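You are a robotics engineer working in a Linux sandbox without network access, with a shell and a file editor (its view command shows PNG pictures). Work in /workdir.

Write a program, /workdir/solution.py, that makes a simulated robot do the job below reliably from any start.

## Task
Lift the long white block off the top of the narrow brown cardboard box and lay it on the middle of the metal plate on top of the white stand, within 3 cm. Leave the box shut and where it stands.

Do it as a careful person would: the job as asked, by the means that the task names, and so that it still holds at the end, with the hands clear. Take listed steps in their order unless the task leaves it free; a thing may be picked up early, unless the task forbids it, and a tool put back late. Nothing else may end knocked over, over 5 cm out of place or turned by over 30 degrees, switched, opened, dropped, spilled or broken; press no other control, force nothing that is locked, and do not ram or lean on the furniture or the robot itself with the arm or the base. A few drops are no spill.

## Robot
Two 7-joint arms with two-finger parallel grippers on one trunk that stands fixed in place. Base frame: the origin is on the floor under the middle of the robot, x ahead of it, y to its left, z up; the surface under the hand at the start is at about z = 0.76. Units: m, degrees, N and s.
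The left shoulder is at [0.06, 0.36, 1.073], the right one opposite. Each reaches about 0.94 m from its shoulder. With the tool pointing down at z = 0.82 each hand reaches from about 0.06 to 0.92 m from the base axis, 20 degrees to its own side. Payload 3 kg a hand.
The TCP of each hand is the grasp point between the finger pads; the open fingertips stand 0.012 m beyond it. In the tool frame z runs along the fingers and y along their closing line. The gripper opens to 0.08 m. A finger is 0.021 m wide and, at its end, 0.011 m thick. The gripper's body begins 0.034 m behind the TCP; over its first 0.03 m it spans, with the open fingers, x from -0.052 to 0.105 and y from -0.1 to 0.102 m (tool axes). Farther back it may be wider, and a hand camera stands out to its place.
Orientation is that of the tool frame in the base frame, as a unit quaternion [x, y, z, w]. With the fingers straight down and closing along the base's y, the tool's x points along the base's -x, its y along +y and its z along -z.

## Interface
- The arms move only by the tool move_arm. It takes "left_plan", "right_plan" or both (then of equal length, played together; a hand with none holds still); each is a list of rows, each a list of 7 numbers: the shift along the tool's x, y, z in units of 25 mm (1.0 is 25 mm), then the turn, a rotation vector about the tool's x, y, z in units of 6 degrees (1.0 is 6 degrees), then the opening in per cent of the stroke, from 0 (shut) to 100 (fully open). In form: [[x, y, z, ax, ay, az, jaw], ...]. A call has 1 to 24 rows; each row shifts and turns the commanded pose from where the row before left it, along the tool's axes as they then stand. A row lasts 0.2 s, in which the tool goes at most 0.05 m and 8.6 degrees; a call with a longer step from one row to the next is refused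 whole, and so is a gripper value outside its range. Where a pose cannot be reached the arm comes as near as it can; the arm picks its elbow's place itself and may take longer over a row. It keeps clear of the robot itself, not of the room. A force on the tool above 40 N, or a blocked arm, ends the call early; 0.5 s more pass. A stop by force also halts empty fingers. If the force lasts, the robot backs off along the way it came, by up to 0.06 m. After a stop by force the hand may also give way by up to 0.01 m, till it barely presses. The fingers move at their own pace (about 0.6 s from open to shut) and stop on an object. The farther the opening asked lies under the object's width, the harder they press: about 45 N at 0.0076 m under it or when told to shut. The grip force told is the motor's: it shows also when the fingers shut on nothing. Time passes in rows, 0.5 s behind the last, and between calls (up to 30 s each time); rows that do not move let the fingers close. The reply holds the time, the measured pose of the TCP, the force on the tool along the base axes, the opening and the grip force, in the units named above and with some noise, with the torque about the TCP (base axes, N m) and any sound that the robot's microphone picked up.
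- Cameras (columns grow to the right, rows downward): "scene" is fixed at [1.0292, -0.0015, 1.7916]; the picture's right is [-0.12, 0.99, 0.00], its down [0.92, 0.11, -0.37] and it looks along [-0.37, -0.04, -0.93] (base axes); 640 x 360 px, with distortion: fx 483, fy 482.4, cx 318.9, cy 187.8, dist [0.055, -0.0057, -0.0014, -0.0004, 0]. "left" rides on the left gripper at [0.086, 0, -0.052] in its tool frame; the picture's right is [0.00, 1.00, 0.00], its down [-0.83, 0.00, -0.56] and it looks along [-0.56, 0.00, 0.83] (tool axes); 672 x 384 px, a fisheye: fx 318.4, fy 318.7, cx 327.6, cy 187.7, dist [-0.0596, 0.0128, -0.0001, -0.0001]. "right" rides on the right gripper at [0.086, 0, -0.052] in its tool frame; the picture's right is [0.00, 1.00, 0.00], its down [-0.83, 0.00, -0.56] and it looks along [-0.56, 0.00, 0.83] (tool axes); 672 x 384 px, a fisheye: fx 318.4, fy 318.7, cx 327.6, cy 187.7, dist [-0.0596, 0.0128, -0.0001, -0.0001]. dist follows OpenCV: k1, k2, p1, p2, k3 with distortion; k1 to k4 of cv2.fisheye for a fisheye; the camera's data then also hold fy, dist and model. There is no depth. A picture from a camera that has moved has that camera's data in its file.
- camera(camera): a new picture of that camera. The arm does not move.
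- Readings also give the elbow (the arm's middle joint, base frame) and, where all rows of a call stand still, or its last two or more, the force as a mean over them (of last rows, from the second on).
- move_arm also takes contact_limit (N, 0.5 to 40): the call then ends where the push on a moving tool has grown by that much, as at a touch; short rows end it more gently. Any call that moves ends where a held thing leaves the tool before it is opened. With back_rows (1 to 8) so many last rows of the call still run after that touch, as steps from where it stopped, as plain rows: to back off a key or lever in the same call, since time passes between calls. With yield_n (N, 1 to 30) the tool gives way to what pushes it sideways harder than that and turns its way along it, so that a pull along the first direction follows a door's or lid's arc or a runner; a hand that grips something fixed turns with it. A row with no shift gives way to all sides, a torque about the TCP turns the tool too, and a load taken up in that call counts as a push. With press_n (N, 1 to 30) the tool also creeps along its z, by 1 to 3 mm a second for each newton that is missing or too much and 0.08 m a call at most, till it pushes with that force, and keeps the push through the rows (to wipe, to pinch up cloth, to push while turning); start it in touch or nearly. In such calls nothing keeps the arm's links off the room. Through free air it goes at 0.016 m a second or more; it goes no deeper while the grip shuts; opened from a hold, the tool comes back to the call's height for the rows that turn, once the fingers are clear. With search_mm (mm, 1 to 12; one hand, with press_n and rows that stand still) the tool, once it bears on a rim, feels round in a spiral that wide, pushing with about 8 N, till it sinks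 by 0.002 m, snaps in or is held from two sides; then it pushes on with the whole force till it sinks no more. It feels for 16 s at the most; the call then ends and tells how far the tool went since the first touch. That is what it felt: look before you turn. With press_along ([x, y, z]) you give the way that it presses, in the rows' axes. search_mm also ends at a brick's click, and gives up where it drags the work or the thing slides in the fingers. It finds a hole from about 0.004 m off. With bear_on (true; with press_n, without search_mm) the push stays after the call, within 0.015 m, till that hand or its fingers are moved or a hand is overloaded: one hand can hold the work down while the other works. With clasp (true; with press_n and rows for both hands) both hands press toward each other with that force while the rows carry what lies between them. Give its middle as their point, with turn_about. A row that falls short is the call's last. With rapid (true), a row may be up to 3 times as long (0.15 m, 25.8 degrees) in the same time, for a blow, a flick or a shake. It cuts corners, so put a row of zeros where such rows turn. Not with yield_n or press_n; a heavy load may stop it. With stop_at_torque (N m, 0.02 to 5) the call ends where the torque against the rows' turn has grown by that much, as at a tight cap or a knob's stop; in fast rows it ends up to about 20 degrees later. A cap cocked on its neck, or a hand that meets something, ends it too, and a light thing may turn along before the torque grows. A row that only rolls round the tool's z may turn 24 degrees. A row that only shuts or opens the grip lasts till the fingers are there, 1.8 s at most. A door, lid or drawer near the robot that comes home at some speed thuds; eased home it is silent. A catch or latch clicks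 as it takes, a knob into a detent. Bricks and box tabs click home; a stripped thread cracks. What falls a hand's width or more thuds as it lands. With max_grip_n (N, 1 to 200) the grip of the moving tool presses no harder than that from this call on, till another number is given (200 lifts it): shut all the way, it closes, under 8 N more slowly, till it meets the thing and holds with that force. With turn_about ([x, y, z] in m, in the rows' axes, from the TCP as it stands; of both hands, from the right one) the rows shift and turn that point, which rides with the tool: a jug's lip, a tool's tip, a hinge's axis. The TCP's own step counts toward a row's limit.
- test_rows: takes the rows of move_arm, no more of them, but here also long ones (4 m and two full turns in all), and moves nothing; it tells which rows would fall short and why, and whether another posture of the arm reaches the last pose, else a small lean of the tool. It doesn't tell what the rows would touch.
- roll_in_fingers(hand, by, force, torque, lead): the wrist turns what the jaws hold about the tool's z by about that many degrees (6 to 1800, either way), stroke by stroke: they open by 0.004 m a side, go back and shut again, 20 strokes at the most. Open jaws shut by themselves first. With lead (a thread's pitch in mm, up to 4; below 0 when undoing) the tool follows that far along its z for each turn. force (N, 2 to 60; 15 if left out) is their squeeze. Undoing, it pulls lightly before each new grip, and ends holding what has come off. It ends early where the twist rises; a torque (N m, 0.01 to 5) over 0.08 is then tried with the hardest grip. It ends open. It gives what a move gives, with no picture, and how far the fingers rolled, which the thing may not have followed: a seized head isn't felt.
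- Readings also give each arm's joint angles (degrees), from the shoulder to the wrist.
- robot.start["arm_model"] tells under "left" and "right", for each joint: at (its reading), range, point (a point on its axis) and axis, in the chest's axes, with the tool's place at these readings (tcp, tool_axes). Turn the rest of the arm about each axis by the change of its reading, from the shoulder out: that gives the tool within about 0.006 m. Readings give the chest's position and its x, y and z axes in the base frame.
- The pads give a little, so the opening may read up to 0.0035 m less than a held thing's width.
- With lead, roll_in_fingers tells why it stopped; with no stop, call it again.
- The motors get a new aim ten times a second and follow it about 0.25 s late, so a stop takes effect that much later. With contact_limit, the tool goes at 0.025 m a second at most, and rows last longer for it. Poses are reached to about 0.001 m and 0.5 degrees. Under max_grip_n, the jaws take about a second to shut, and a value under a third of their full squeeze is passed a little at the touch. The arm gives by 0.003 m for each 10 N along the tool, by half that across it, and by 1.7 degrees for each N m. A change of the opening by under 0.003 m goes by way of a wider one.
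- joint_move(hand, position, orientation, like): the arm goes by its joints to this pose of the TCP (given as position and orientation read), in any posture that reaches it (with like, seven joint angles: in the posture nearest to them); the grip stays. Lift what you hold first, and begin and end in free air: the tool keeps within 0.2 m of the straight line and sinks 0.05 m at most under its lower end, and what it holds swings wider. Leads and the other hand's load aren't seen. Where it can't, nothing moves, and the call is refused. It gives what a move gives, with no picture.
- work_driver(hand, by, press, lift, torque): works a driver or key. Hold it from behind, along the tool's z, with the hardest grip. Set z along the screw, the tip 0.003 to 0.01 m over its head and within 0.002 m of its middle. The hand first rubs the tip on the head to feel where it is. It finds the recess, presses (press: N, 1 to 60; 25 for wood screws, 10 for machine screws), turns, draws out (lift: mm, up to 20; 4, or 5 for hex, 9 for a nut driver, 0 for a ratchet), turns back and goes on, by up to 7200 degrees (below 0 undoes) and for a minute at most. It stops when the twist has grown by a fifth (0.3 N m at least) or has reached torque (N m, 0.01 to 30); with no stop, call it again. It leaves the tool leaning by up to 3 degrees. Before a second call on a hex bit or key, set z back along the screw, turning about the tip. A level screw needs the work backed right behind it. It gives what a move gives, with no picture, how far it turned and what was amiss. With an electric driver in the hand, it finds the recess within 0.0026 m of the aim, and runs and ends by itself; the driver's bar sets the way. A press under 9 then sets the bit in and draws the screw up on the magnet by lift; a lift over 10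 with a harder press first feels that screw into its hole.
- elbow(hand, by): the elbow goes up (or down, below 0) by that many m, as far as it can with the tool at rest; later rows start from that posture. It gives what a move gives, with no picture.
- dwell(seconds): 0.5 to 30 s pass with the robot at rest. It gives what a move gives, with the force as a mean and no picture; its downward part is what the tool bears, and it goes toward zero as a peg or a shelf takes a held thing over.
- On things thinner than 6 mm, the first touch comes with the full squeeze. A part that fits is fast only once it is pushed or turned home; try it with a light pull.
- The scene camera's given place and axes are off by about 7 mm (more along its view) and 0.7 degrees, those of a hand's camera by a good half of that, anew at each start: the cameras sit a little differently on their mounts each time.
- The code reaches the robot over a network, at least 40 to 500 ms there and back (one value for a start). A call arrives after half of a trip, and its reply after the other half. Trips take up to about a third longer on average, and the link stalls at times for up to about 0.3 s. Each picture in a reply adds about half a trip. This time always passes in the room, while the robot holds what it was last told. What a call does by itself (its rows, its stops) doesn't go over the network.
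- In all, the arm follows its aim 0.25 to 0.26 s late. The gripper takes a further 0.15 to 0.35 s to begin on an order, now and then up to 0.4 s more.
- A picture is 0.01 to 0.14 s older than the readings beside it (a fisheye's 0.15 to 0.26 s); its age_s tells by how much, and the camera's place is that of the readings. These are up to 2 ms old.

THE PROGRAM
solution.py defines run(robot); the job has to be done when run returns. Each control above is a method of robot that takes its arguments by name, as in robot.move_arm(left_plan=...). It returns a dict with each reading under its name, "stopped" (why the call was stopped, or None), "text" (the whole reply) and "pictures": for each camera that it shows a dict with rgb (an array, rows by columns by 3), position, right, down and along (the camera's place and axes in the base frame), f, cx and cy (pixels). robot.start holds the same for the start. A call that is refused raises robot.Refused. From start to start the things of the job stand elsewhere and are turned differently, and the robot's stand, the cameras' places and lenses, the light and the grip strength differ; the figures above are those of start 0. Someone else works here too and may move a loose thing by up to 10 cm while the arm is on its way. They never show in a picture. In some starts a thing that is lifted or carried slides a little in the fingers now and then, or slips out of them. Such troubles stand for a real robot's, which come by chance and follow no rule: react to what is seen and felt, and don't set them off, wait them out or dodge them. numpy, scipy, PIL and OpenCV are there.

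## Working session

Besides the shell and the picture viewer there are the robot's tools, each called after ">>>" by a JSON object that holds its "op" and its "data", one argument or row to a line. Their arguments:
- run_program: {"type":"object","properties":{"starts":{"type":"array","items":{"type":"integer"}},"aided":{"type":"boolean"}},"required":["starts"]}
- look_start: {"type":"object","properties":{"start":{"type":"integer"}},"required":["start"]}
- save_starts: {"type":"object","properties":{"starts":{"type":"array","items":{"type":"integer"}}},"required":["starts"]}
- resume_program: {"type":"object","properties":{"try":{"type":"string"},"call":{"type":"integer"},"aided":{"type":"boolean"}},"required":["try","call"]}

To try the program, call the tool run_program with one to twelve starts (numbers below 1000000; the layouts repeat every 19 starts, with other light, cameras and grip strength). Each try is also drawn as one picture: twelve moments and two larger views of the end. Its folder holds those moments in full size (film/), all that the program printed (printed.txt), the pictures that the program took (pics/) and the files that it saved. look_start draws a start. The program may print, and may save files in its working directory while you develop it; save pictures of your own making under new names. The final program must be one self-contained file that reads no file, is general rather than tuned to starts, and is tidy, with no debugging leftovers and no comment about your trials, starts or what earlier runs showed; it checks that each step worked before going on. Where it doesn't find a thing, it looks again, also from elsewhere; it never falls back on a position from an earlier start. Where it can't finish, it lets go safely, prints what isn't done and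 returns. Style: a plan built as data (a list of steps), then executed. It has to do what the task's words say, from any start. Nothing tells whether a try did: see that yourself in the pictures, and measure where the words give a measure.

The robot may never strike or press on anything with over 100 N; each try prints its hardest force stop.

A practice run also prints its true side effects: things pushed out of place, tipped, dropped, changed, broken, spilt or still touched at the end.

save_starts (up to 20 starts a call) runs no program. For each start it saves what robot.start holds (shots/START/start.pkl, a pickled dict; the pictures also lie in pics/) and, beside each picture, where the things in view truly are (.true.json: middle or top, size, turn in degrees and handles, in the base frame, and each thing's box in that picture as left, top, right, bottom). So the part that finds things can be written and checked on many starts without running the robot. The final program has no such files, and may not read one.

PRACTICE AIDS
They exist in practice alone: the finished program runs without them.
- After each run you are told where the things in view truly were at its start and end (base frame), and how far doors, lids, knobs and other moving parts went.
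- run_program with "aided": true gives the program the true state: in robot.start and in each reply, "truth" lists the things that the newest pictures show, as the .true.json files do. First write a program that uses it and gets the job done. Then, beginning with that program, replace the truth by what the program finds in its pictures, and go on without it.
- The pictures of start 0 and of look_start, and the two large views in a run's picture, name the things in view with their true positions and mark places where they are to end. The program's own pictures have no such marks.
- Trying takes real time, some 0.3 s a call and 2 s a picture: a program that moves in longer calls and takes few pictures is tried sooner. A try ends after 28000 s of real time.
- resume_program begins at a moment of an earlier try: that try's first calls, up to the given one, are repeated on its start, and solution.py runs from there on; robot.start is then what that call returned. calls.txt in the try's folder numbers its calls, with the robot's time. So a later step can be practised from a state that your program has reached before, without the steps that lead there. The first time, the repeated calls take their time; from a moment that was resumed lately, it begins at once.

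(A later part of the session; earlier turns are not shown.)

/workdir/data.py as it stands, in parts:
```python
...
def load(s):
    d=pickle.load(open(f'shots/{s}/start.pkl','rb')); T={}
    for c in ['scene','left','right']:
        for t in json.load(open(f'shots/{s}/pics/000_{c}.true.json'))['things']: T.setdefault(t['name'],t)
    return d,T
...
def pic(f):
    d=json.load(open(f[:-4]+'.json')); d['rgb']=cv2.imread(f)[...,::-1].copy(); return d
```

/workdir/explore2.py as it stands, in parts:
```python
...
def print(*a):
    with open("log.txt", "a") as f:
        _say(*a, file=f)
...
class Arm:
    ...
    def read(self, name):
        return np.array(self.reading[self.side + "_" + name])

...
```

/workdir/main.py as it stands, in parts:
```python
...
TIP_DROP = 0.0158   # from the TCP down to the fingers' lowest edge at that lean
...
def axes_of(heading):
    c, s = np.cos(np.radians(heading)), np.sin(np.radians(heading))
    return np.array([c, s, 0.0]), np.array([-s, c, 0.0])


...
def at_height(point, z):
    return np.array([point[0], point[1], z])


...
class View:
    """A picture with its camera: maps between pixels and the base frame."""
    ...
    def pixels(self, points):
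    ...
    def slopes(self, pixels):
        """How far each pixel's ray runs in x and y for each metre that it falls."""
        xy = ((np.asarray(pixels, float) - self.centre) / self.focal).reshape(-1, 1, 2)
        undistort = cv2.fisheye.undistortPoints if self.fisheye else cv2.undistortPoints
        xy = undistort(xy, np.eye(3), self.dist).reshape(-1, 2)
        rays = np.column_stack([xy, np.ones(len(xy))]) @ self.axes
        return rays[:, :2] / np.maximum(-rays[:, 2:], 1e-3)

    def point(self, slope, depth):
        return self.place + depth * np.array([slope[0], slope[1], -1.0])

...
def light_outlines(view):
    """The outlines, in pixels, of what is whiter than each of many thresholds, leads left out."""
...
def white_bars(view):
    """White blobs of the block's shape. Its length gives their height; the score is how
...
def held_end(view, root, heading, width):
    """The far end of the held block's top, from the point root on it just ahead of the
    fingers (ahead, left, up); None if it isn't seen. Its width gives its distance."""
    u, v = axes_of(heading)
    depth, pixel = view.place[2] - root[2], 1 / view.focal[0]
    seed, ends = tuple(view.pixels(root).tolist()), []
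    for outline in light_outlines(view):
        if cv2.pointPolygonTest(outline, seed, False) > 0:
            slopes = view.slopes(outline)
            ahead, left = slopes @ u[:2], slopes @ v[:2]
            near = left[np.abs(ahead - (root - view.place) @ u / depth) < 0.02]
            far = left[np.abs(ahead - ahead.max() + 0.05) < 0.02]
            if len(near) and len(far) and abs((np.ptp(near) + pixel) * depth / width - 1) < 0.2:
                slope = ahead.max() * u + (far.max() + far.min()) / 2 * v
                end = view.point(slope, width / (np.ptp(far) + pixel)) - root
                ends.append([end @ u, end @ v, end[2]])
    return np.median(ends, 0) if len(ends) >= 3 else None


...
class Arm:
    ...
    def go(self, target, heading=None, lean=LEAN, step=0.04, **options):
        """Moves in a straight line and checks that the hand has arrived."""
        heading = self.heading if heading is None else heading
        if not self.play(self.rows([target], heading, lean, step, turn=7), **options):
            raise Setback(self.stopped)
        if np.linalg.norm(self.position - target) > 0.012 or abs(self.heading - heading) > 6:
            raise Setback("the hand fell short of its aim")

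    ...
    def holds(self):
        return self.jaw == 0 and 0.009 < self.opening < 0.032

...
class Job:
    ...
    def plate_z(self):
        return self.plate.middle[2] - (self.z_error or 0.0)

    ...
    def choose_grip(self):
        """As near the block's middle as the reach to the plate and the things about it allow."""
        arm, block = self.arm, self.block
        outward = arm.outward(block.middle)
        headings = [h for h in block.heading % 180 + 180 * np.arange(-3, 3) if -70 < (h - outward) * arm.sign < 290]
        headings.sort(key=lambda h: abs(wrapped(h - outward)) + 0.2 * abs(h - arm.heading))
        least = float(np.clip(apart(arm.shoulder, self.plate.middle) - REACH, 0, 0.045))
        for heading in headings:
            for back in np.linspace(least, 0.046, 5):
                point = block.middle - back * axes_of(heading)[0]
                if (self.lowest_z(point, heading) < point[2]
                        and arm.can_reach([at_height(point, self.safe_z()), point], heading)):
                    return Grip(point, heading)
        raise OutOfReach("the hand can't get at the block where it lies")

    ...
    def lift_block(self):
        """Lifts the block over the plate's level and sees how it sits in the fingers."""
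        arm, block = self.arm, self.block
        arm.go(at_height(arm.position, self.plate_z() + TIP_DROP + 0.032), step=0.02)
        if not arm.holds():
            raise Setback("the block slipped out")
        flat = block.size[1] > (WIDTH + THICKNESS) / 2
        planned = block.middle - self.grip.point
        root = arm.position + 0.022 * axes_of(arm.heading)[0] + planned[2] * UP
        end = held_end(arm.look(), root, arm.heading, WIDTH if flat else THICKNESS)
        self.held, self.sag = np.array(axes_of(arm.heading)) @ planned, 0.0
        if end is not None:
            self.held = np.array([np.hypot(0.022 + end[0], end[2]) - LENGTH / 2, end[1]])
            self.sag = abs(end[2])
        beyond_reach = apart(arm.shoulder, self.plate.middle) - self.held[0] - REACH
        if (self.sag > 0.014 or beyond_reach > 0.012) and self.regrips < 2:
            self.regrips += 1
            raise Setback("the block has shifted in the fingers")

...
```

View /workdir/m2005.png

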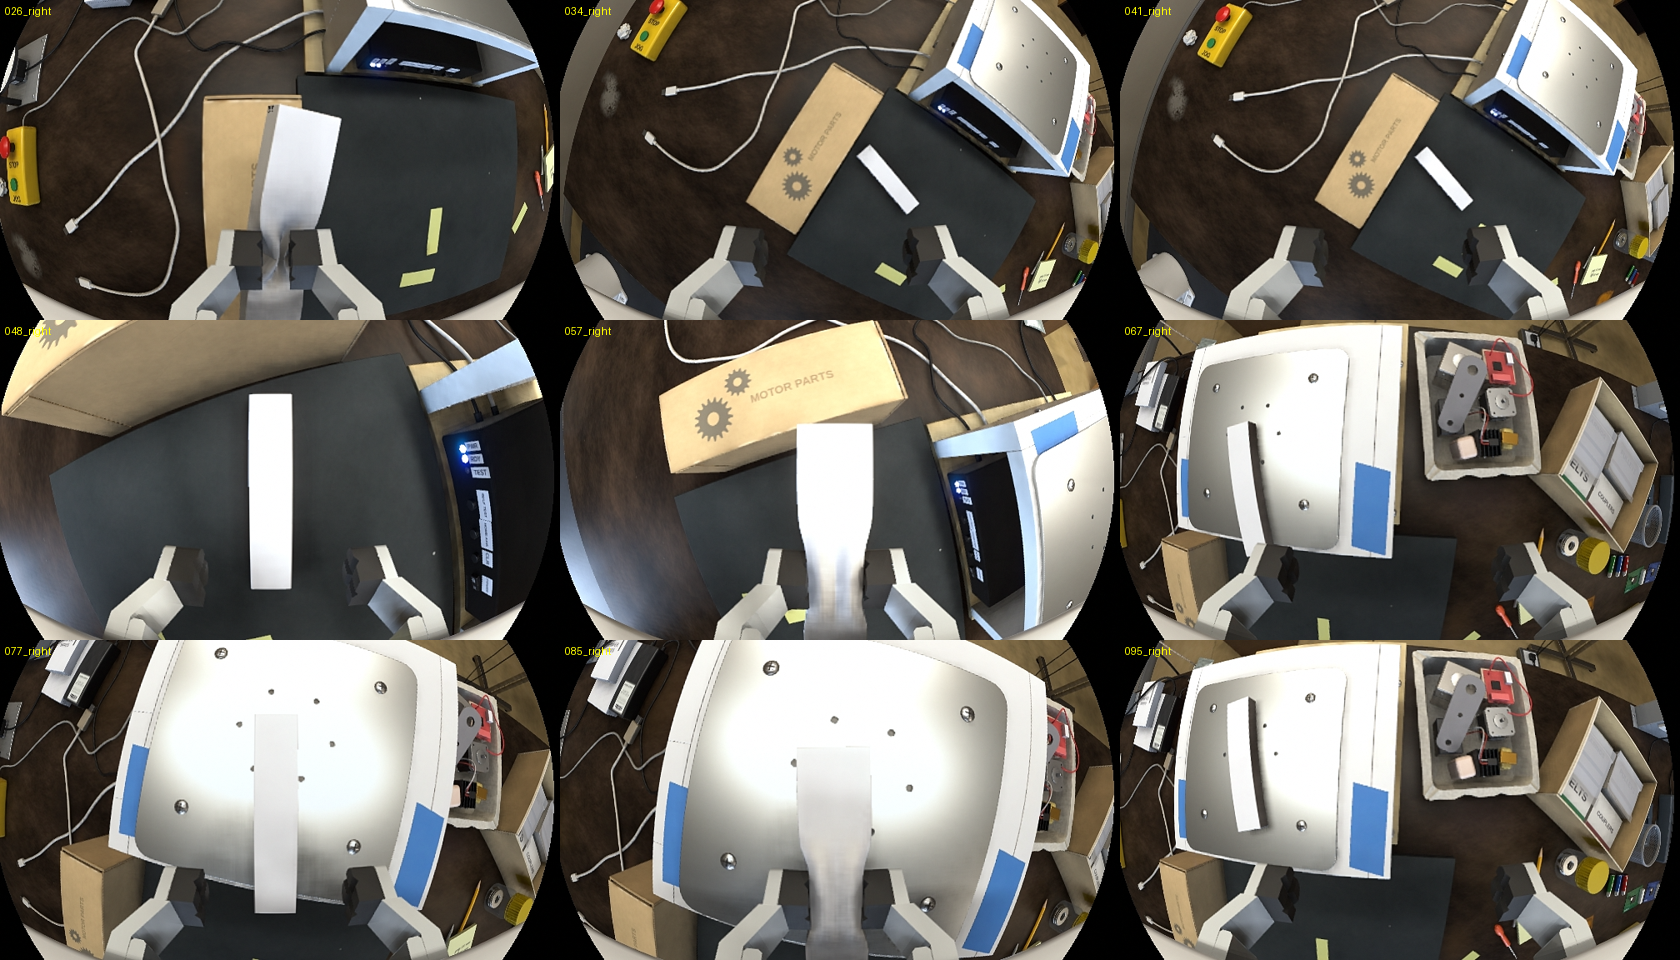

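```bash
cd /workdir && cat data.py; cat runs/026_start2005/pics/057_right.json; echo; cat runs/026_start2005/pics/048_right.json; echo; cat runs/026_start2005/pics/026_right.json
```

```text
import pickle, json, glob, numpy as np
def load(s):
    d=pickle.load(open(f'shots/{s}/start.pkl','rb')); T={}
    for c in ['scene','left','right']:
        for t in json.load(open(f'shots/{s}/pics/000_{c}.true.json'))['things']: T.setdefault(t['name'],t)
    return d,T
S=sorted(int(p.split('/')[1]) for p in glob.glob('shots/*'))
import cv2
def pic(f):
    d=json.load(open(f[:-4]+'.json')); d['rgb']=cv2.imread(f)[...,::-1].copy(); return d
{"position": [0.6845, -0.0626, 1.0638], "right": [0.9449, -0.3271, -0.0047], "down": [-0.3269, -0.9447, 0.0264], "along": [-0.0131, -0.0234, -0.9996], "f": 318.4, "cx": 327.6, "cy": 187.7, "fy": 318.7, "dist": [-0.0596, 0.0128, -0.0001, -0.0001], "model": "fisheye", "age_s": 0.178}
{"position": [0.6759, -0.0933, 0.949], "right": [0.9448, -0.3276, -0.0014], "down": [-0.3276, -0.9446, 0.0199], "along": [-0.0078, -0.0183, -0.9998], "f": 318.4, "cx": 327.6, "cy": 187.7, "fy": 318.7, "dist": [-0.0596, 0.0128, -0.0001, -0.0001], "model": "fisheye", "age_s": 0.168}
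{"position": [0.7172, -0.0145, 1.0645], "right": [-0.0407, -0.9991, -0.007], "down": [-0.9989, 0.0405, 0.0232], "along": [-0.0228, 0.0079, -0.9997], "f": 318.4, "cx": 327.6, "cy": 187.7, "fy": 318.7, "dist": [-0.0596, 0.0128, -0.0001, -0.0001], "model": "fisheye", "age_s": 0.183}
```

```bash
cd /workdir && cat > t21.py <<'E'
import numpy as np, cv2, main as m, sys
from data import pic
np.set_printoptions(precision=4,suppress=True)
def tcp_of(view):
    # camera at [0.086,0,-0.052] in tool; right=y ; down=[-.83,0,-.56]; along=[-.56,0,.83]
    r,d,a=view.axes
    x=-0.83*d-0.56*a; z=-0.56*d+0.83*a
    x/=np.linalg.norm(x); z/=np.linalg.norm(z)
    return view.place-0.086*x+0.052*z, np.degrees(np.arctan2(x[1],x[0]))
def ends(f, verbose=True):
    v=m.View(pic(f)); p,h=tcp_of(v)
    root=p+0.022*m.axes_of(h)[0]-0.0015*m.UP
    u,w=m.axes_of(h); depth=v.place[2]-root[2]; pixel=1/v.focal[0]
    seed=tuple(v.pixels(root).tolist())
    if verbose:
        print(f,p,h,seed)
        for o in m.light_outlines(v):
            if cv2.pointPolygonTest(o,seed,False)>0:
                s=v.slopes(o); ahead,left=s@u[:2],s@w[:2]
                near=left[np.abs(ahead-(root-v.place)@u/depth)<0.02]; far=left[np.abs(ahead-ahead.max()+0.05)<0.02]
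                if len(near) and len(far):
                    e=v.point(ahead.max()*u+(far.max()+far.min())/2*w, m.WIDTH/(np.ptp(far)+pixel))-root
                    print('  near w %.4f'%((np.ptp(near)+pixel)*depth), 'end', np.array([e@u,e@w,e[2]]))
    e=m.held_end(v,root,h,m.WIDTH)
    return e, (None if e is None else np.hypot(0.022+e[0],e[2])-m.LENGTH/2)
if __name__=='__main__':
    for n in ['026','057','085']:
        print(ends(f'runs/026_start2005/pics/{n}_right.png'))
    v=m.View(pic('runs/026_start2005/pics/048_right.png')); print(m.white_bars(v))
    v=m.View(pic('runs/026_start2005/pics/041_right.png')); print(m.white_bars(v))
E
python3 t21.py
```

```text
runs/026_start2005/pics/026_right.png [ 0.673  -0.0121  0.9743] -2.5871352219091395 (327.98116500738763, 256.1696464839843)
  near w 0.0431 end [0.0332 0.0021 0.0411]
  near w 0.0431 end [0.0311 0.0003 0.0472]
  near w 0.0431 end [0.0311 0.0003 0.0472]
  near w 0.0431 end [0.031  0.0003 0.0472]
  near w 0.0428 end [0.031  0.0002 0.0471]
  near w 0.0428 end [0.031  0.0002 0.047 ]
  near w 0.0428 end [0.031  0.0002 0.0469]
  near w 0.0424 end [0.031  0.0002 0.0469]
  near w 0.0223 end [0.031  0.0002 0.0469]
  near w 0.0220 end [ 0.0325 -0.0018  0.039 ]
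  near w 0.0220 end [ 0.0392 -0.0123 -0.0023]
  near w 0.0220 end [ 0.0389 -0.0123 -0.0023]
  near w 0.0220 end [ 0.0391 -0.0126 -0.0034]
  near w 0.0217 end [ 0.039  -0.0126 -0.0047]
  near w 0.0217 end [ 0.039  -0.0126 -0.0047]
(array([ 0.039 , -0.0123, -0.0023]), np.float64(0.0025269845893750795))
runs/026_start2005/pics/057_right.png [ 0.6695 -0.1046  0.9737] 70.73292685407208 (327.8406157946312, 256.22790488789724)
  near w 0.0499 end [ 0.0787 -0.006   0.0059]
  near w 0.0260 end [ 0.0794 -0.0062  0.0048]
  near w 0.0257 end [ 0.082  -0.0059  0.0008]
  near w 0.0257 end [ 0.0792 -0.0053  0.0046]
  near w 0.0257 end [ 0.0785 -0.0045  0.0056]
  near w 0.0254 end [ 0.0785 -0.0045  0.0056]
  near w 0.0254 end [ 0.0799 -0.0046  0.0034]
  near w 0.0254 end [ 0.0799 -0.0046  0.0034]
  near w 0.0254 end [ 0.0799 -0.0046  0.0034]
  near w 0.0251 end [ 0.0768 -0.0038  0.0076]
  near w 0.0251 end [ 0.0768 -0.0038  0.0076]
  near w 0.0251 end [ 0.0775 -0.004   0.0065]
  near w 0.0251 end [ 0.0782 -0.0042  0.0054]
  near w 0.0249 end [ 0.0796 -0.0043  0.0032]
  near w 0.0249 end [ 0.0811 -0.0044  0.0008]
  near w 0.0248 end [ 0.1097 -0.0123 -0.0444]
  near w 0.0248 end [ 0.0375 -0.0002  0.0089]
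  near w 0.0248 end [ 0.0372 -0.0002  0.0088]
  near w 0.0246 end [ 0.0372 -0.0002  0.0088]
  near w 0.0245 end [ 0.0372 -0.0002  0.0088]
  near w 0.0245 end [ 0.0371 -0.0002  0.0087]
  near w 0.0243 end [ 0.0372 -0.0004  0.0079]
  near w 0.0243 end [ 0.0373 -0.0002  0.0069]
  near w 0.0242 end [ 0.0372 -0.0002  0.0069]
  near w 0.0237 end [ 0.0373 -0.0004  0.0059]
(array([ 0.0778, -0.0041,  0.0057]), np.float64(0.041511043126603094))
runs/026_start2005/pics/085_right.png [ 0.8556 -0.1907  0.9752] 12.08502215794577 (327.85608200950736, 256.20897419844556)
  near w 0.2666 end [ 0.1275 -0.1176 -0.0274]
  near w 0.2666 end [ 0.1136 -0.0905 -0.0181]
  near w 0.2666 end [ 0.0339 -0.0022  0.0765]
  near w 0.2051 end [ 0.0335 -0.0025  0.077 ]
  near w 0.2051 end [ 0.0334 -0.0025  0.077 ]
  near w 0.2050 end [ 0.0335 -0.0024  0.0769]
  near w 0.2037 end [ 0.0335 -0.0024  0.0769]
  near w 0.2028 end [ 0.0335 -0.0024  0.0769]
  near w 0.1821 end [ 0.0336 -0.0024  0.0768]
  near w 0.1821 end [ 0.0336 -0.0024  0.0768]
  near w 0.1779 end [ 0.0335 -0.0024  0.0768]
  near w 0.1779 end [ 0.0335 -0.0024  0.0768]
  near w 0.1772 end [ 0.0335 -0.0024  0.0768]
  near w 0.1772 end [ 0.0335 -0.0024  0.0768]
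  near w 0.1772 end [ 0.0334 -0.0025  0.0769]
  near w 0.1716 end [ 0.0335 -0.0024  0.0767]
  near w 0.1715 end [ 0.0335 -0.0024  0.0767]
  near w 0.0999 end [ 0.0351 -0.0044  0.0746]
(None, None)
[Seen(middle=array([ 0.6698, -0.1052,  0.7995]), heading=70.9100570678711, size=(0.117, np.float64(0.024827704189190728)), score=24)]
[Seen(middle=array([ 0.671 , -0.103 ,  0.8045]), heading=71.0374526977539, size=(0.117, np.float64(0.024975585317803212)), score=24)]
```

```bash
cd /workdir && cp main.py final_v3.py && cat > t22.py <<'E'
import numpy as np, cv2, glob, json, pickle, main as m
from data import pic
from t21 import tcp_of
from multiprocessing import Pool
np.set_printoptions(precision=4,suppress=True)
def held_end2(view, root, heading, width):
    u, v = m.axes_of(heading)
    depth, pixel = view.place[2] - root[2], 1 / view.focal[0]
    seed, start, ends = tuple(view.pixels(root).tolist()), (root - view.place) @ u / depth, []
    for outline in m.light_outlines(view):
        if cv2.pointPolygonTest(outline, seed, False) > 0:
            slopes = view.slopes(outline)
            ahead, left = slopes @ u[:2], slopes @ v[:2]
            cuts = [left[np.abs(ahead - at) < 0.02] for at in np.linspace(start, ahead.max() - 0.05, 8)]
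            widths = np.array([np.ptp(cut) + pixel if len(cut) else 0.0 for cut in cuts])
            if abs(widths[0] * depth / width - 1) < 0.2 and np.ptp(widths) < 0.4 * widths[0]:
                slope = ahead.max() * u + (cuts[-1].max() + cuts[-1].min()) / 2 * v
                end = view.point(slope, width / widths[-1]) - root
                ends.append([end @ u, end @ v, end[2]])
    return (np.median(ends, 0) if len(ends) >= 3 else None), np.array(ends)
def one(f):
    v=m.View(pic(f)); p,h=tcp_of(v)
    if not (0.968<p[2]<0.984 and v.axes[2][2]<-0.99): return None
    root=p+0.022*m.axes_of(h)[0]-0.0015*m.UP
    a=m.held_end(v,root,h,m.WIDTH); b,all_=held_end2(v,root,h,m.WIDTH)
    return f,p,a,b,all_
if __name__=='__main__':
    fs=[f for f in sorted(glob.glob('runs/0[12]*/pics/*_[rl]*.png')) if '/000_' not in f]
    fs=[f for f in fs if 1.055<json.load(open(f[:-4]+'.json'))['position'][2]<1.075]
    with Pool(8) as P: R=[r for r in P.map(one,fs) if r]
    print(len(fs),len(R),'both none',sum(r[2] is None and r[3] is None for r in R))
    same=0
    for f,p,a,b,al in R:
        if a is None and b is None: continue
        if a is not None and b is not None and np.abs(a-b).max()<0.003: same+=1; continue
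        print(f,p,a,b,len(al))
    print('same',same)
    pickle.dump(R,open('/tmp/R.pkl','wb'))
E
python3 t22.py
```

```text
120 120 both none 11
runs/026_start2005/pics/057_right.png [ 0.6695 -0.1046  0.9737] [ 0.0778 -0.0041  0.0057] [ 0.0372 -0.0002  0.0087] 9
same 108
```

```bash
cd /workdir && python3 - <<'E'
import pickle,glob,re
R=pickle.load(open('/tmp/R.pkl','rb'))
print([r[0][5:-10] for r in R if r[2] is None])
for f in sorted(glob.glob('runs/02[0-5]*/log.txt')):
    L=open(f).read().split('\n'); step=None; out=[]
    for l in L:
        if l and not l.startswith(' '): step=l
        mm=re.match(r'   mv [\d.]+ \w \[.*?\] ([\d.]+) ([\d.]+)',l)
        if mm and step in('grip the block','lift the block','carry the block'): out.append(step[0]+':%.1f'%(1000*float(mm.group(1))))
    print(f[5:-8],' '.join(out))
E
cat mk.py; cat inject.py
```

```text
['013_start13/pics/051', '017_start16/pics/088', '018_start10/pics/115', '018_start13/pics/057', '020_start0/pics/093', '020_start2/pics/088', '021_start11/pics/07', '022_start13/pics/056', '023_start1002/pics/084', '024_start1013/pics/026', '026_start2005/pics/085']
020_start0 g:22.4 l:22.4 g:22.3 l:22.3 c:22.3
020_start2 g:22.7 l:22.7 g:14.8 l:14.8 c:14.8
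020_start7 g:23.0 l:23.0 g:23.1 l:23.1 c:23.1
021_start1 g:23.1 l:9.0 g:22.8 l:22.8 c:22.8
021_start11 g:22.5 l:22.5 c:22.5 g:22.9 l:22.9 c:22.9
021_start2 g:22.6 l:22.6 c:22.6
021_start7 g:22.7 l:22.7 c:22.7
021_start8 g:22.6 l:22.6 c:22.6
021_start9 g:23.4 l:23.3 c:23.3
022_start13 g:23.1 l:23.1 g:22.5 l:22.5 c:22.5
022_start14 g:23.1 l:23.1 g:23.0 l:23.0 c:23.0
022_start4 g:22.9 l:22.9 g:22.7 l:22.7 c:22.7
025_start1001 g:19.2 l:18.3 c:18.3
025_start1002 g:19.1 l:17.9 c:17.7
025_start1011 g:20.3 l:18.6 c:18.6
025_start1012 g:19.7 l:18.9 c:18.4
025_start1013 g:19.1 l:17.5 c:17.5
025_start1016 g:19.3 l:18.1 c:17.7
# builds solution.py = main + logging (+ injected test faults):  mk.py 3:R 4:L 5:C0.5 ...
import sys
from data import load
cases={}
for a in sys.argv[1:]:
    s,c=a.split(':'); cases[tuple(round(x,3) for x in load(int(s))[0]['left_position'])]=c
src=open('main.py').read()+open('devtail.py').read()
if cases: src+='\n_CASES=%r\n'%cases+open('inject.py').read()
open('solution.py','w').write(src)
def _inject(st):
    state = {"done": False}
    def act(job):
        if state["done"]: return st.action(job)
        state["done"] = True
        here = np.array(job.robot.start["left_position"])
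        c = _CASES[min(_CASES, key=lambda k: np.linalg.norm(here - k))]
        if c[0] == "M":
            if st.name.startswith("get over"):
                job.block = job.block._replace(middle=job.block.middle + [*map(float, c[1:].split(",")), 0])
            return st.action(job)
        if st.name.startswith("get over"): return st.action(job)
        T = {t["name"]: t for t in job.robot.start["truth"]}
        arm = job.arm; lid = np.array(T["cardboard box lid"]["centre"]); p = arm.position.copy(); h = arm.heading
        x = float(c[1:] or 0)
        if c[0] in "RL":
            p[1] = lid[1] - 0.035 * (p[0] - lid[0]) + (0.0355 + x / 1000) * (1 if c[0] == "L" else -1)
        elif c[0] in "NF":
            p[0] = lid[0] + (0.098 + x / 1000) * (1 if c[0] == "F" else -1) - job.held[0]
        else:
            p[:2] += x * (job.plate.middle - p)[:2]; h += x * (arm.outward(job.plate.middle) - h)
        _log("INJECT", c, p)
        arm.go(p, heading=h, step=0.025)
        arm.play([[0, 0, 0, 0, 0, 0, 60]]); arm.play([[0, 0, 0, 0, 0, 0, 0]])
        raise Setback("test release " + c)
    return st._replace(action=act)
PLAN[:] = [_inject(s) if s.name.startswith(("carry", "get over")) else s for s in PLAN]
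```

```bash
cd /workdir && python3 - <<'E'
s=open('main.py').read()
def rep(a,b):
    global s
    assert s.count(a)==1,a
    s=s.replace(a,b)
rep('''    fingers (ahead, left, up); None if it isn't seen. Its width gives its distance."""
    u, v = axes_of(heading)
    depth, pixel = view.place[2] - root[2], 1 / view.focal[0]
    seed, ends = tuple(view.pixels(root).tolist()), []
''','''    fingers (ahead, left, up); None if it isn't seen. Its width gives its distance. An outline
    of uneven width has run into something bright below, and is left out."""
    u, v = axes_of(heading)
    depth, pixel = view.place[2] - root[2], 1 / view.focal[0]
    seed, start, ends = tuple(view.pixels(root).tolist()), (root - view.place) @ u / depth, []
''')
rep('''            near = left[np.abs(ahead - (root - view.place) @ u / depth) < 0.02]
            far = left[np.abs(ahead - ahead.max() + 0.05) < 0.02]
            if len(near) and len(far) and abs((np.ptp(near) + pixel) * depth / width - 1) < 0.2:
                slope = ahead.max() * u + (far.max() + far.min()) / 2 * v
                end = view.point(slope, width / (np.ptp(far) + pixel)) - root
''','''            cuts = [left[np.abs(ahead - at) < 0.02] for at in np.linspace(start, ahead.max() - 0.05, 8)]
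            widths = np.array([np.ptp(cut) + pixel if len(cut) else 0.0 for cut in cuts])
            if abs(widths[0] * depth / width - 1) < 0.2 and np.ptp(widths) < 0.4 * widths[0]:
                slope = ahead.max() * u + (cuts[-1].max() + cuts[-1].min()) / 2 * v
                end = view.point(slope, width / widths[-1]) - root
''')
rep("0.009 < self.opening < 0.032","0.005 < self.opening < 0.032")
rep('''        arm, block = self.arm, self.block
        arm.go(at_height(arm.position, self.plate_z() + TIP_DROP + 0.032), step=0.02)
''','''        arm, block, gripped = self.arm, self.block, self.arm.opening
        arm.go(at_height(arm.position, self.plate_z() + TIP_DROP + 0.032), step=0.02)
''')
rep('''        if (self.sag > 0.014 or beyond_reach > 0.012) and self.regrips < 2:
''','''        rolled = arm.opening < gripped - 0.0045
        if (rolled or self.sag > 0.014 or beyond_reach > 0.012) and self.regrips < 2:
''')
open('main.py','w').write(s)
E
python3 t22.py; diff final_v3.py main.py | head -60; ls shots | sort -n | tr '\n' ' '; grep -h INJECT runs/02[0-2]*/log.txt; python3 mk.py 2:R3 7:L3 11:C0.8 13:C0.4 0:R6
```

```text
120 120 both none 11
same 109
291c291,292
<     fingers (ahead, left, up); None if it isn't seen. Its width gives its distance."""
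---
>     fingers (ahead, left, up); None if it isn't seen. Its width gives its distance. An outline
>     of uneven width has run into something bright below, and is left out."""
294c295
<     seed, ends = tuple(view.pixels(root).tolist()), []
---
>     seed, start, ends = tuple(view.pixels(root).tolist()), (root - view.place) @ u / depth, []
299,303c300,304
<             near = left[np.abs(ahead - (root - view.place) @ u / depth) < 0.02]
<             far = left[np.abs(ahead - ahead.max() + 0.05) < 0.02]
<             if len(near) and len(far) and abs((np.ptp(near) + pixel) * depth / width - 1) < 0.2:
<                 slope = ahead.max() * u + (far.max() + far.min()) / 2 * v
<                 end = view.point(slope, width / (np.ptp(far) + pixel)) - root
---
>             cuts = [left[np.abs(ahead - at) < 0.02] for at in np.linspace(start, ahead.max() - 0.05, 8)]
>             widths = np.array([np.ptp(cut) + pixel if len(cut) else 0.0 for cut in cuts])
>             if abs(widths[0] * depth / width - 1) < 0.2 and np.ptp(widths) < 0.4 * widths[0]:
>                 slope = ahead.max() * u + (cuts[-1].max() + cuts[-1].min()) / 2 * v
>                 end = view.point(slope, width / widths[-1]) - root
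385c386
<         return self.jaw == 0 and 0.009 < self.opening < 0.032
---
>         return self.jaw == 0 and 0.005 < self.opening < 0.032
725c726
<         arm, block = self.arm, self.block
---
>         arm, block, gripped = self.arm, self.block, self.arm.opening
738c739,740
<         if (self.sag > 0.014 or beyond_reach > 0.012) and self.regrips < 2:
---
>         rolled = arm.opening < gripped - 0.0045
>         if (rolled or self.sag > 0.014 or beyond_reach > 0.012) and self.regrips < 2:
0 1 2 3 4 5 6 7 8 9 10 11 12 13 14 15 16 17 18 19 20 21 22 23 24 25 26 27 28 29 30 31 32 33 34 35 36 37 38 39 40 41 42 43 44 45 46 47 48 49 50 51 52 53 54 55 56 57 58 INJECT L3 [0.7023 0.1421 0.9709]
INJECT L2 [0.6146 0.0941 0.9723]
INJECT R3 [0.7093 0.0148 0.976 ]
INJECT C0.75 [0.8324 0.0136 0.9758]
INJECT L6 [0.6477 0.0987 0.9743]
INJECT R6 [ 0.624  -0.0352  0.974 ]
```

>>> {"op": "run_program", "data": {
  "starts": [2,7,11,13,0],
  "aided": true
}}

```text
start 2: the program ran to its end; ended at 169 s after 78 calls; force stops 0; side effects: none; picture: runs/027_start2/film.png
truly, at the start (base frame, m): white block middle [0.618, 0.079, 0.883]; mounting plate top [0.9, -0.14, 0.928], turned -90.0 degrees; cardboard box lid middle [0.661, 0.055, 0.874], turned to -0.0 degrees (shut 0.0, open 150.0); flat usb plug middle [0.516, 0.356, 0.764], turned -5.0 degrees; cardboard box middle [0.657, 0.055, 0.816], turned -93.0 degrees; usb lead middle [0.666, 0.204, 0.764]; data plug middle [0.612, 0.356, 0.764], turned 30.0 degrees; yellow sticky flag middle [0.599, -0.169, 0.779], turned 178.0 degrees; yellow sticky flag middle [0.535, -0.152, 0.777], turned 85.0 degrees
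truly, at the end (base frame, m): white block middle [0.898, -0.132, 0.936]; mounting plate top [0.9, -0.14, 0.928], turned -90.0 degrees; yellow sticky flag middle [0.599, -0.169, 0.779], turned 178.0 degrees; yellow sticky flag middle [0.535, -0.152, 0.777], turned 85.0 degrees; black board middle [0.634, -0.176, 0.768], turned -92.0 degrees; cardboard box lid middle [0.661, 0.055, 0.874], turned to -0.0 degrees (shut 0.0, open 150.0); yellow sticky flag middle [0.574, -0.418, 0.76], turned 138.0 degrees; control box power switch middle [0.802, -0.186, 0.796], turned to 9.0 degrees (shut -9.0, open 9.0); clear button middle [0.802, -0.162, 0.796], slid to -0.0 (shut 0.0, open 0.002); home button middle [0.802, -0.14, 0.797], slid to -0.0 (shut 0.0, open 0.002); self test button middle [0.802, -0.116, 0.798], slid to -0.0 (shut 0.0, open 0.002)
truly, parts that move: cardboard box lid turns from 0 (shut) to 150 (open) degrees: -0 at the start, -0 to -0 on the way, -0 at the end; self test button slides from 0 (shut) to 2 (open) mm: -0 at the start, -0 to -0 on the way, -0 at the end; home button slides from 0 (shut) to 2 (open) mm: -0 at the start, -0 to -0 on the way, -0 at the end; clear button slides from 0 (shut) to 2 (open) mm: -0 at the start, -0 to -0 on the way, -0 at the end; control box power switch turns from -9 (shut) to 9 (open) degrees: 9 at the start, 9 to 9 on the way, 9 at the end
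Could not carry the block: test release R3.
The block lies 0.7 cm from the plate's middle.
Done.

start 7: the program ran to its end; ended at 147 s after 79 calls; force stops 0; side effects: none; picture: runs/027_start7/film.png
truly, at the start (base frame, m): white block middle [0.706, 0.034, 0.883]; mounting plate top [0.9, -0.14, 0.928], turned -90.0 degrees; cardboard box lid middle [0.661, 0.055, 0.874], turned to -0.0 degrees (shut 0.0, open 150.0); yellow sticky flag middle [0.599, -0.169, 0.779], turned 178.0 degrees; yellow sticky flag middle [0.535, -0.152, 0.777], turned 85.0 degrees; black board middle [0.634, -0.177, 0.768], turned -92.0 degrees; cardboard box middle [0.657, 0.055, 0.816], turned -93.0 degrees; usb lead middle [0.666, 0.204, 0.764]; yellow sticky flag middle [0.574, -0.418, 0.76], turned 138.0 degrees; data plug middle [0.612, 0.355, 0.764], turned 30.0 degrees; red stop knob middle [0.742, 0.47, 0.819], slid to 0.0 (shut 0.0, open 0.007); data lead middle [0.767, 0.142, 0.766]; jog button middle [0.68, 0.47, 0.803], slid to -0.0 (shut 0.0, open 0.003); small screwdriver middle [0.613, -0.494, 0.767], turned -53.0 degrees; flat usb plug middle [0.516, 0.356, 0.764], turned -5.0 degrees
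truly, at the end (base frame, m): white block middle [0.896, -0.139, 0.936]; mounting plate top [0.9, -0.14, 0.928], turned -90.0 degrees; yellow sticky flag middle [0.599, -0.169, 0.779], turned 178.0 degrees; yellow sticky flag middle [0.535, -0.152, 0.777], turned 85.0 degrees; black board middle [0.634, -0.177, 0.768], turned -92.0 degrees; cardboard box lid middle [0.661, 0.055, 0.874], turned to -0.0 degrees (shut 0.0, open 150.0); yellow sticky flag middle [0.574, -0.418, 0.76], turned 138.0 degrees; control box power switch middle [0.802, -0.187, 0.796], turned to 9.0 degrees (shut -9.0, open 9.0); clear button middle [0.802, -0.162, 0.796], slid to -0.0 (shut 0.0, open 0.002); home button middle [0.802, -0.14, 0.797], slid to -0.0 (shut 0.0, open 0.002); self test button middle [0.802, -0.116, 0.798], slid to -0.0 (shut 0.0, open 0.002)
truly, parts that move: cardboard box lid turns from 0 (shut) to 150 (open) degrees: -0 at the start, -0 to -0 on the way, -0 at the end; red stop knob slides from 0 (shut) to 7 (open) mm: 0 at the start, 0 to 0 on the way, 0 at the end; jog button slides from 0 (shut) to 3 (open) mm: -0 at the start, -0 to -0 on the way, -0 at the end; control box power switch turns from -9 (shut) to 9 (open) degrees: 9 at the start, 9 to 9 on the way, 9 at the end; self test button slides from 0 (shut) to 2 (open) mm: -0 at the start, -0 to -0 on the way, -0 at the end; home button slides from 0 (shut) to 2 (open) mm: -0 at the start, -0 to -0 on the way, -0 at the end; clear button slides from 0 (shut) to 2 (open) mm: -0 at the start, -0 to -0 on the way, -0 at the end
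Could not carry the block: test release L3.
The block lies 0.2 cm from the plate's middle.
Done.

start 11: the program ran to its end; ended at 95 s after 57 calls; force stops 0; side effects: none; picture: runs/027_start11/film.png
truly, at the start (base frame, m): white block middle [0.634, 0.188, 0.883]; mounting plate top [0.9, 0.01, 0.928], turned -90.0 degrees; cardboard box lid middle [0.661, 0.205, 0.874], turned to -0.0 degrees (shut 0.0, open 150.0); cardboard box middle [0.657, 0.205, 0.816], turned -93.0 degrees; yellow sticky flag middle [0.574, -0.268, 0.76], turned 138.0 degrees; flat usb plug middle [0.516, 0.506, 0.764], turned -5.0 degrees; yellow sticky flag middle [0.535, -0.002, 0.777], turned 85.0 degrees; yellow sticky flag middle [0.599, -0.019, 0.779], turned 178.0 degrees; usb lead middle [0.666, 0.354, 0.764]
truly, at the end (base frame, m): white block middle [0.898, 0.014, 0.936]; mounting plate top [0.9, 0.01, 0.928], turned -90.0 degrees; cardboard box lid middle [0.661, 0.205, 0.874], turned to -0.0 degrees (shut 0.0, open 150.0); cardboard box middle [0.657, 0.205, 0.816], turned -93.0 degrees; usb lead middle [0.666, 0.354, 0.764]; data lead middle [0.767, 0.293, 0.766]; eraser middle [0.5, -0.47, 0.766], turned -110.0 degrees; yellow sticky flag middle [0.535, -0.002, 0.777], turned 85.0 degrees
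truly, parts that move: cardboard box lid turns from 0 (shut) to 150 (open) degrees: -0 at the start, -0 to -0 on the way, -0 at the end; self test button slides from 0 (shut) to 2 (open) mm: -0 at the start, -0 to -0 on the way, -0 at the end; home button slides from 0 (shut) to 2 (open) mm: -0 at the start, -0 to -0 on the way, -0 at the end; clear button slides from 0 (shut) to 2 (open) mm: -0 at the start, -0 to -0 on the way, -0 at the end; control box power switch turns from -9 (shut) to 9 (open) degrees: 9 at the start, 9 to 9 on the way, 9 at the end
Could not carry the block: test release C0.8.
The block lies 0.7 cm from the plate's middle.
Done.

start 13: the program ran to its end; ended at 442 s after 219 calls; force stops 0; side effects: white block was dropped, not set down; picture: runs/027_start13/film.png
truly, at the start (base frame, m): white block middle [0.649, 0.174, 0.883]; mounting plate top [0.9, -0.04, 0.928], turned -90.0 degrees; cardboard box lid middle [0.661, 0.155, 0.874], turned to -0.0 degrees (shut 0.0, open 150.0); yellow sticky flag middle [0.599, -0.069, 0.779], turned 178.0 degrees; yellow sticky flag middle [0.535, -0.052, 0.777], turned 85.0 degrees; black board middle [0.634, -0.077, 0.768], turned -92.0 degrees; flat usb plug middle [0.516, 0.456, 0.764], turned -5.0 degrees; cardboard box middle [0.657, 0.155, 0.816], turned -93.0 degrees; yellow sticky flag middle [0.574, -0.318, 0.76], turned 138.0 degrees; usb lead middle [0.666, 0.304, 0.764]; data plug middle [0.612, 0.455, 0.764], turned 30.0 degrees; small screwdriver middle [0.613, -0.394, 0.767], turned -53.0 degrees
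truly, at the end (base frame, m): white block middle [0.745, 0.088, 0.785]; mounting plate top [0.9, -0.04, 0.928], turned -90.0 degrees; yellow sticky flag middle [0.574, -0.318, 0.76], turned 138.0 degrees; yellow sticky flag middle [0.599, -0.069, 0.779], turned 178.0 degrees; small screwdriver middle [0.613, -0.394, 0.767], turned -53.0 degrees; yellow sticky flag middle [0.535, -0.052, 0.777], turned 85.0 degrees; black board middle [0.634, -0.077, 0.768], turned -92.0 degrees; driver bit middle [0.679, -0.399, 0.763], turned -88.0 degrees; yellow jar lid middle [0.761, -0.494, 0.844], turned -90.0 degrees; sticky note pad middle [0.66, -0.439, 0.769], turned -70.0 degrees; flat usb plug middle [0.516, 0.456, 0.764], turned -5.0 degrees
truly, parts that move: cardboard box lid turns from 0 (shut) to 150 (open) degrees: -0 at the start, -0 to -0 on the way, -0 at the end; self test button slides from 0 (shut) to 2 (open) mm: -0 at the start, -0 to -0 on the way, -0 at the end; home button slides from 0 (shut) to 2 (open) mm: -0 at the start, -0 to -0 on the way, -0 at the end; clear button slides from 0 (shut) to 2 (open) mm: -0 at the start, -0 to -0 on the way, -0 at the end; control box power switch turns from -9 (shut) to 9 (open) degrees: 9 at the start, 9 to 9 on the way, 9 at the end
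Could not carry the block: test release C0.4.
Could not make room to grip it: not even the fingertips can get at the block.
Could not make room to grip it: not even the fingertips can get at the block.
Could not make room to grip it: not even the fingertips can get at the block.
Could not make room to grip it: not even the fingertips can get at the block.
Could not make room to grip it: not even the fingertips can get at the block.
Could not make room to grip it: not even the fingertips can get at the block.
Could not make room to grip it: not even the fingertips can get at the block.
Could not make room to grip it: not even the fingertips can get at the block.
Could not make room to grip it: not even the fingertips can get at the block.
Could not make room to grip it: not even the fingertips can get at the block.
Could not make room to grip it: not even the fingertips can get at the block.
Could not make room to grip it: not even the fingertips can get at the block.
Not done: make room to grip it, get over the block, reach the block, grip the block, lift the block, carry the block, lay the block on the plate, check where it lies, withdraw.

start 0: the program ran to its end; ended at 887 s after 386 calls; force stops 0; side effects: none; picture: runs/027_start0/film.png
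truly, at the start (base frame, m): white block middle [0.705, 0.092, 0.883]; mounting plate top [0.9, -0.09, 0.928], turned -90.0 degrees; cardboard box lid middle [0.661, 0.105, 0.874], turned to -0.0 degrees (shut 0.0, open 150.0); yellow sticky flag middle [0.535, -0.102, 0.777], turned 85.0 degrees; yellow sticky flag middle [0.599, -0.119, 0.779], turned 178.0 degrees; black board middle [0.634, -0.127, 0.768], turned -92.0 degrees; cardboard box middle [0.657, 0.105, 0.816], turned -93.0 degrees
truly, at the end (base frame, m): white block middle [0.517, 0.009, 0.785]; mounting plate top [0.9, -0.09, 0.928], turned -90.0 degrees; yellow sticky flag middle [0.599, -0.119, 0.779], turned 178.0 degrees; yellow sticky flag middle [0.535, -0.102, 0.777], turned 85.0 degrees; black board middle [0.634, -0.127, 0.768], turned -92.0 degrees; yellow sticky flag middle [0.574, -0.368, 0.76], turned 138.0 degrees; small screwdriver middle [0.613, -0.444, 0.767], turned -53.0 degrees; control box power switch middle [0.802, -0.137, 0.796], turned to 9.0 degrees (shut -9.0, open 9.0); clear button middle [0.802, -0.112, 0.796], slid to -0.0 (shut 0.0, open 0.002)
truly, parts that move: cardboard box lid turns from 0 (shut) to 150 (open) degrees: -0 at the start, -0 to -0 on the way, -0 at the end; control box power switch turns from -9 (shut) to 9 (open) degrees: 9 at the start, 9 to 9 on the way, 9 at the end; self test button slides from 0 (shut) to 2 (open) mm: -0 at the start, -0 to -0 on the way, -0 at the end; home button slides from 0 (shut) to 2 (open) mm: -0 at the start, -0 to -0 on the way, -0 at the end; clear button slides from 0 (shut) to 2 (open) mm: -0 at the start, -0 to -0 on the way, -0 at the end
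Could not carry the block: test release R6.
Could not get over the block: the hand can't get at the block where it lies.
Could not get over the block: the hand can't get at the block where it lies.
Could not get over the block: the hand can't get at the block where it lies.
Could not get over the block: the hand can't get at the block where it lies.
Could not get over the block: the hand can't get at the block where it lies.
Could not get over the block: the hand can't get at the block where it lies.
Could not get over the block: the hand can't get at the block where it lies.
Could not get over the block: the hand can't get at the block where it lies.
Could not get over the block: the hand can't get at the block where it lies.
Could not get over the block: the hand can't get at the block where it lies.
Could not get over the block: the hand can't get at the block where it lies.
Could not get over the block: the hand can't get at the block where it lies.
Not done: get over the block, reach the block, grip the block, lift the block, carry the block, lay the block on the plate, check where it lies, withdraw.
```

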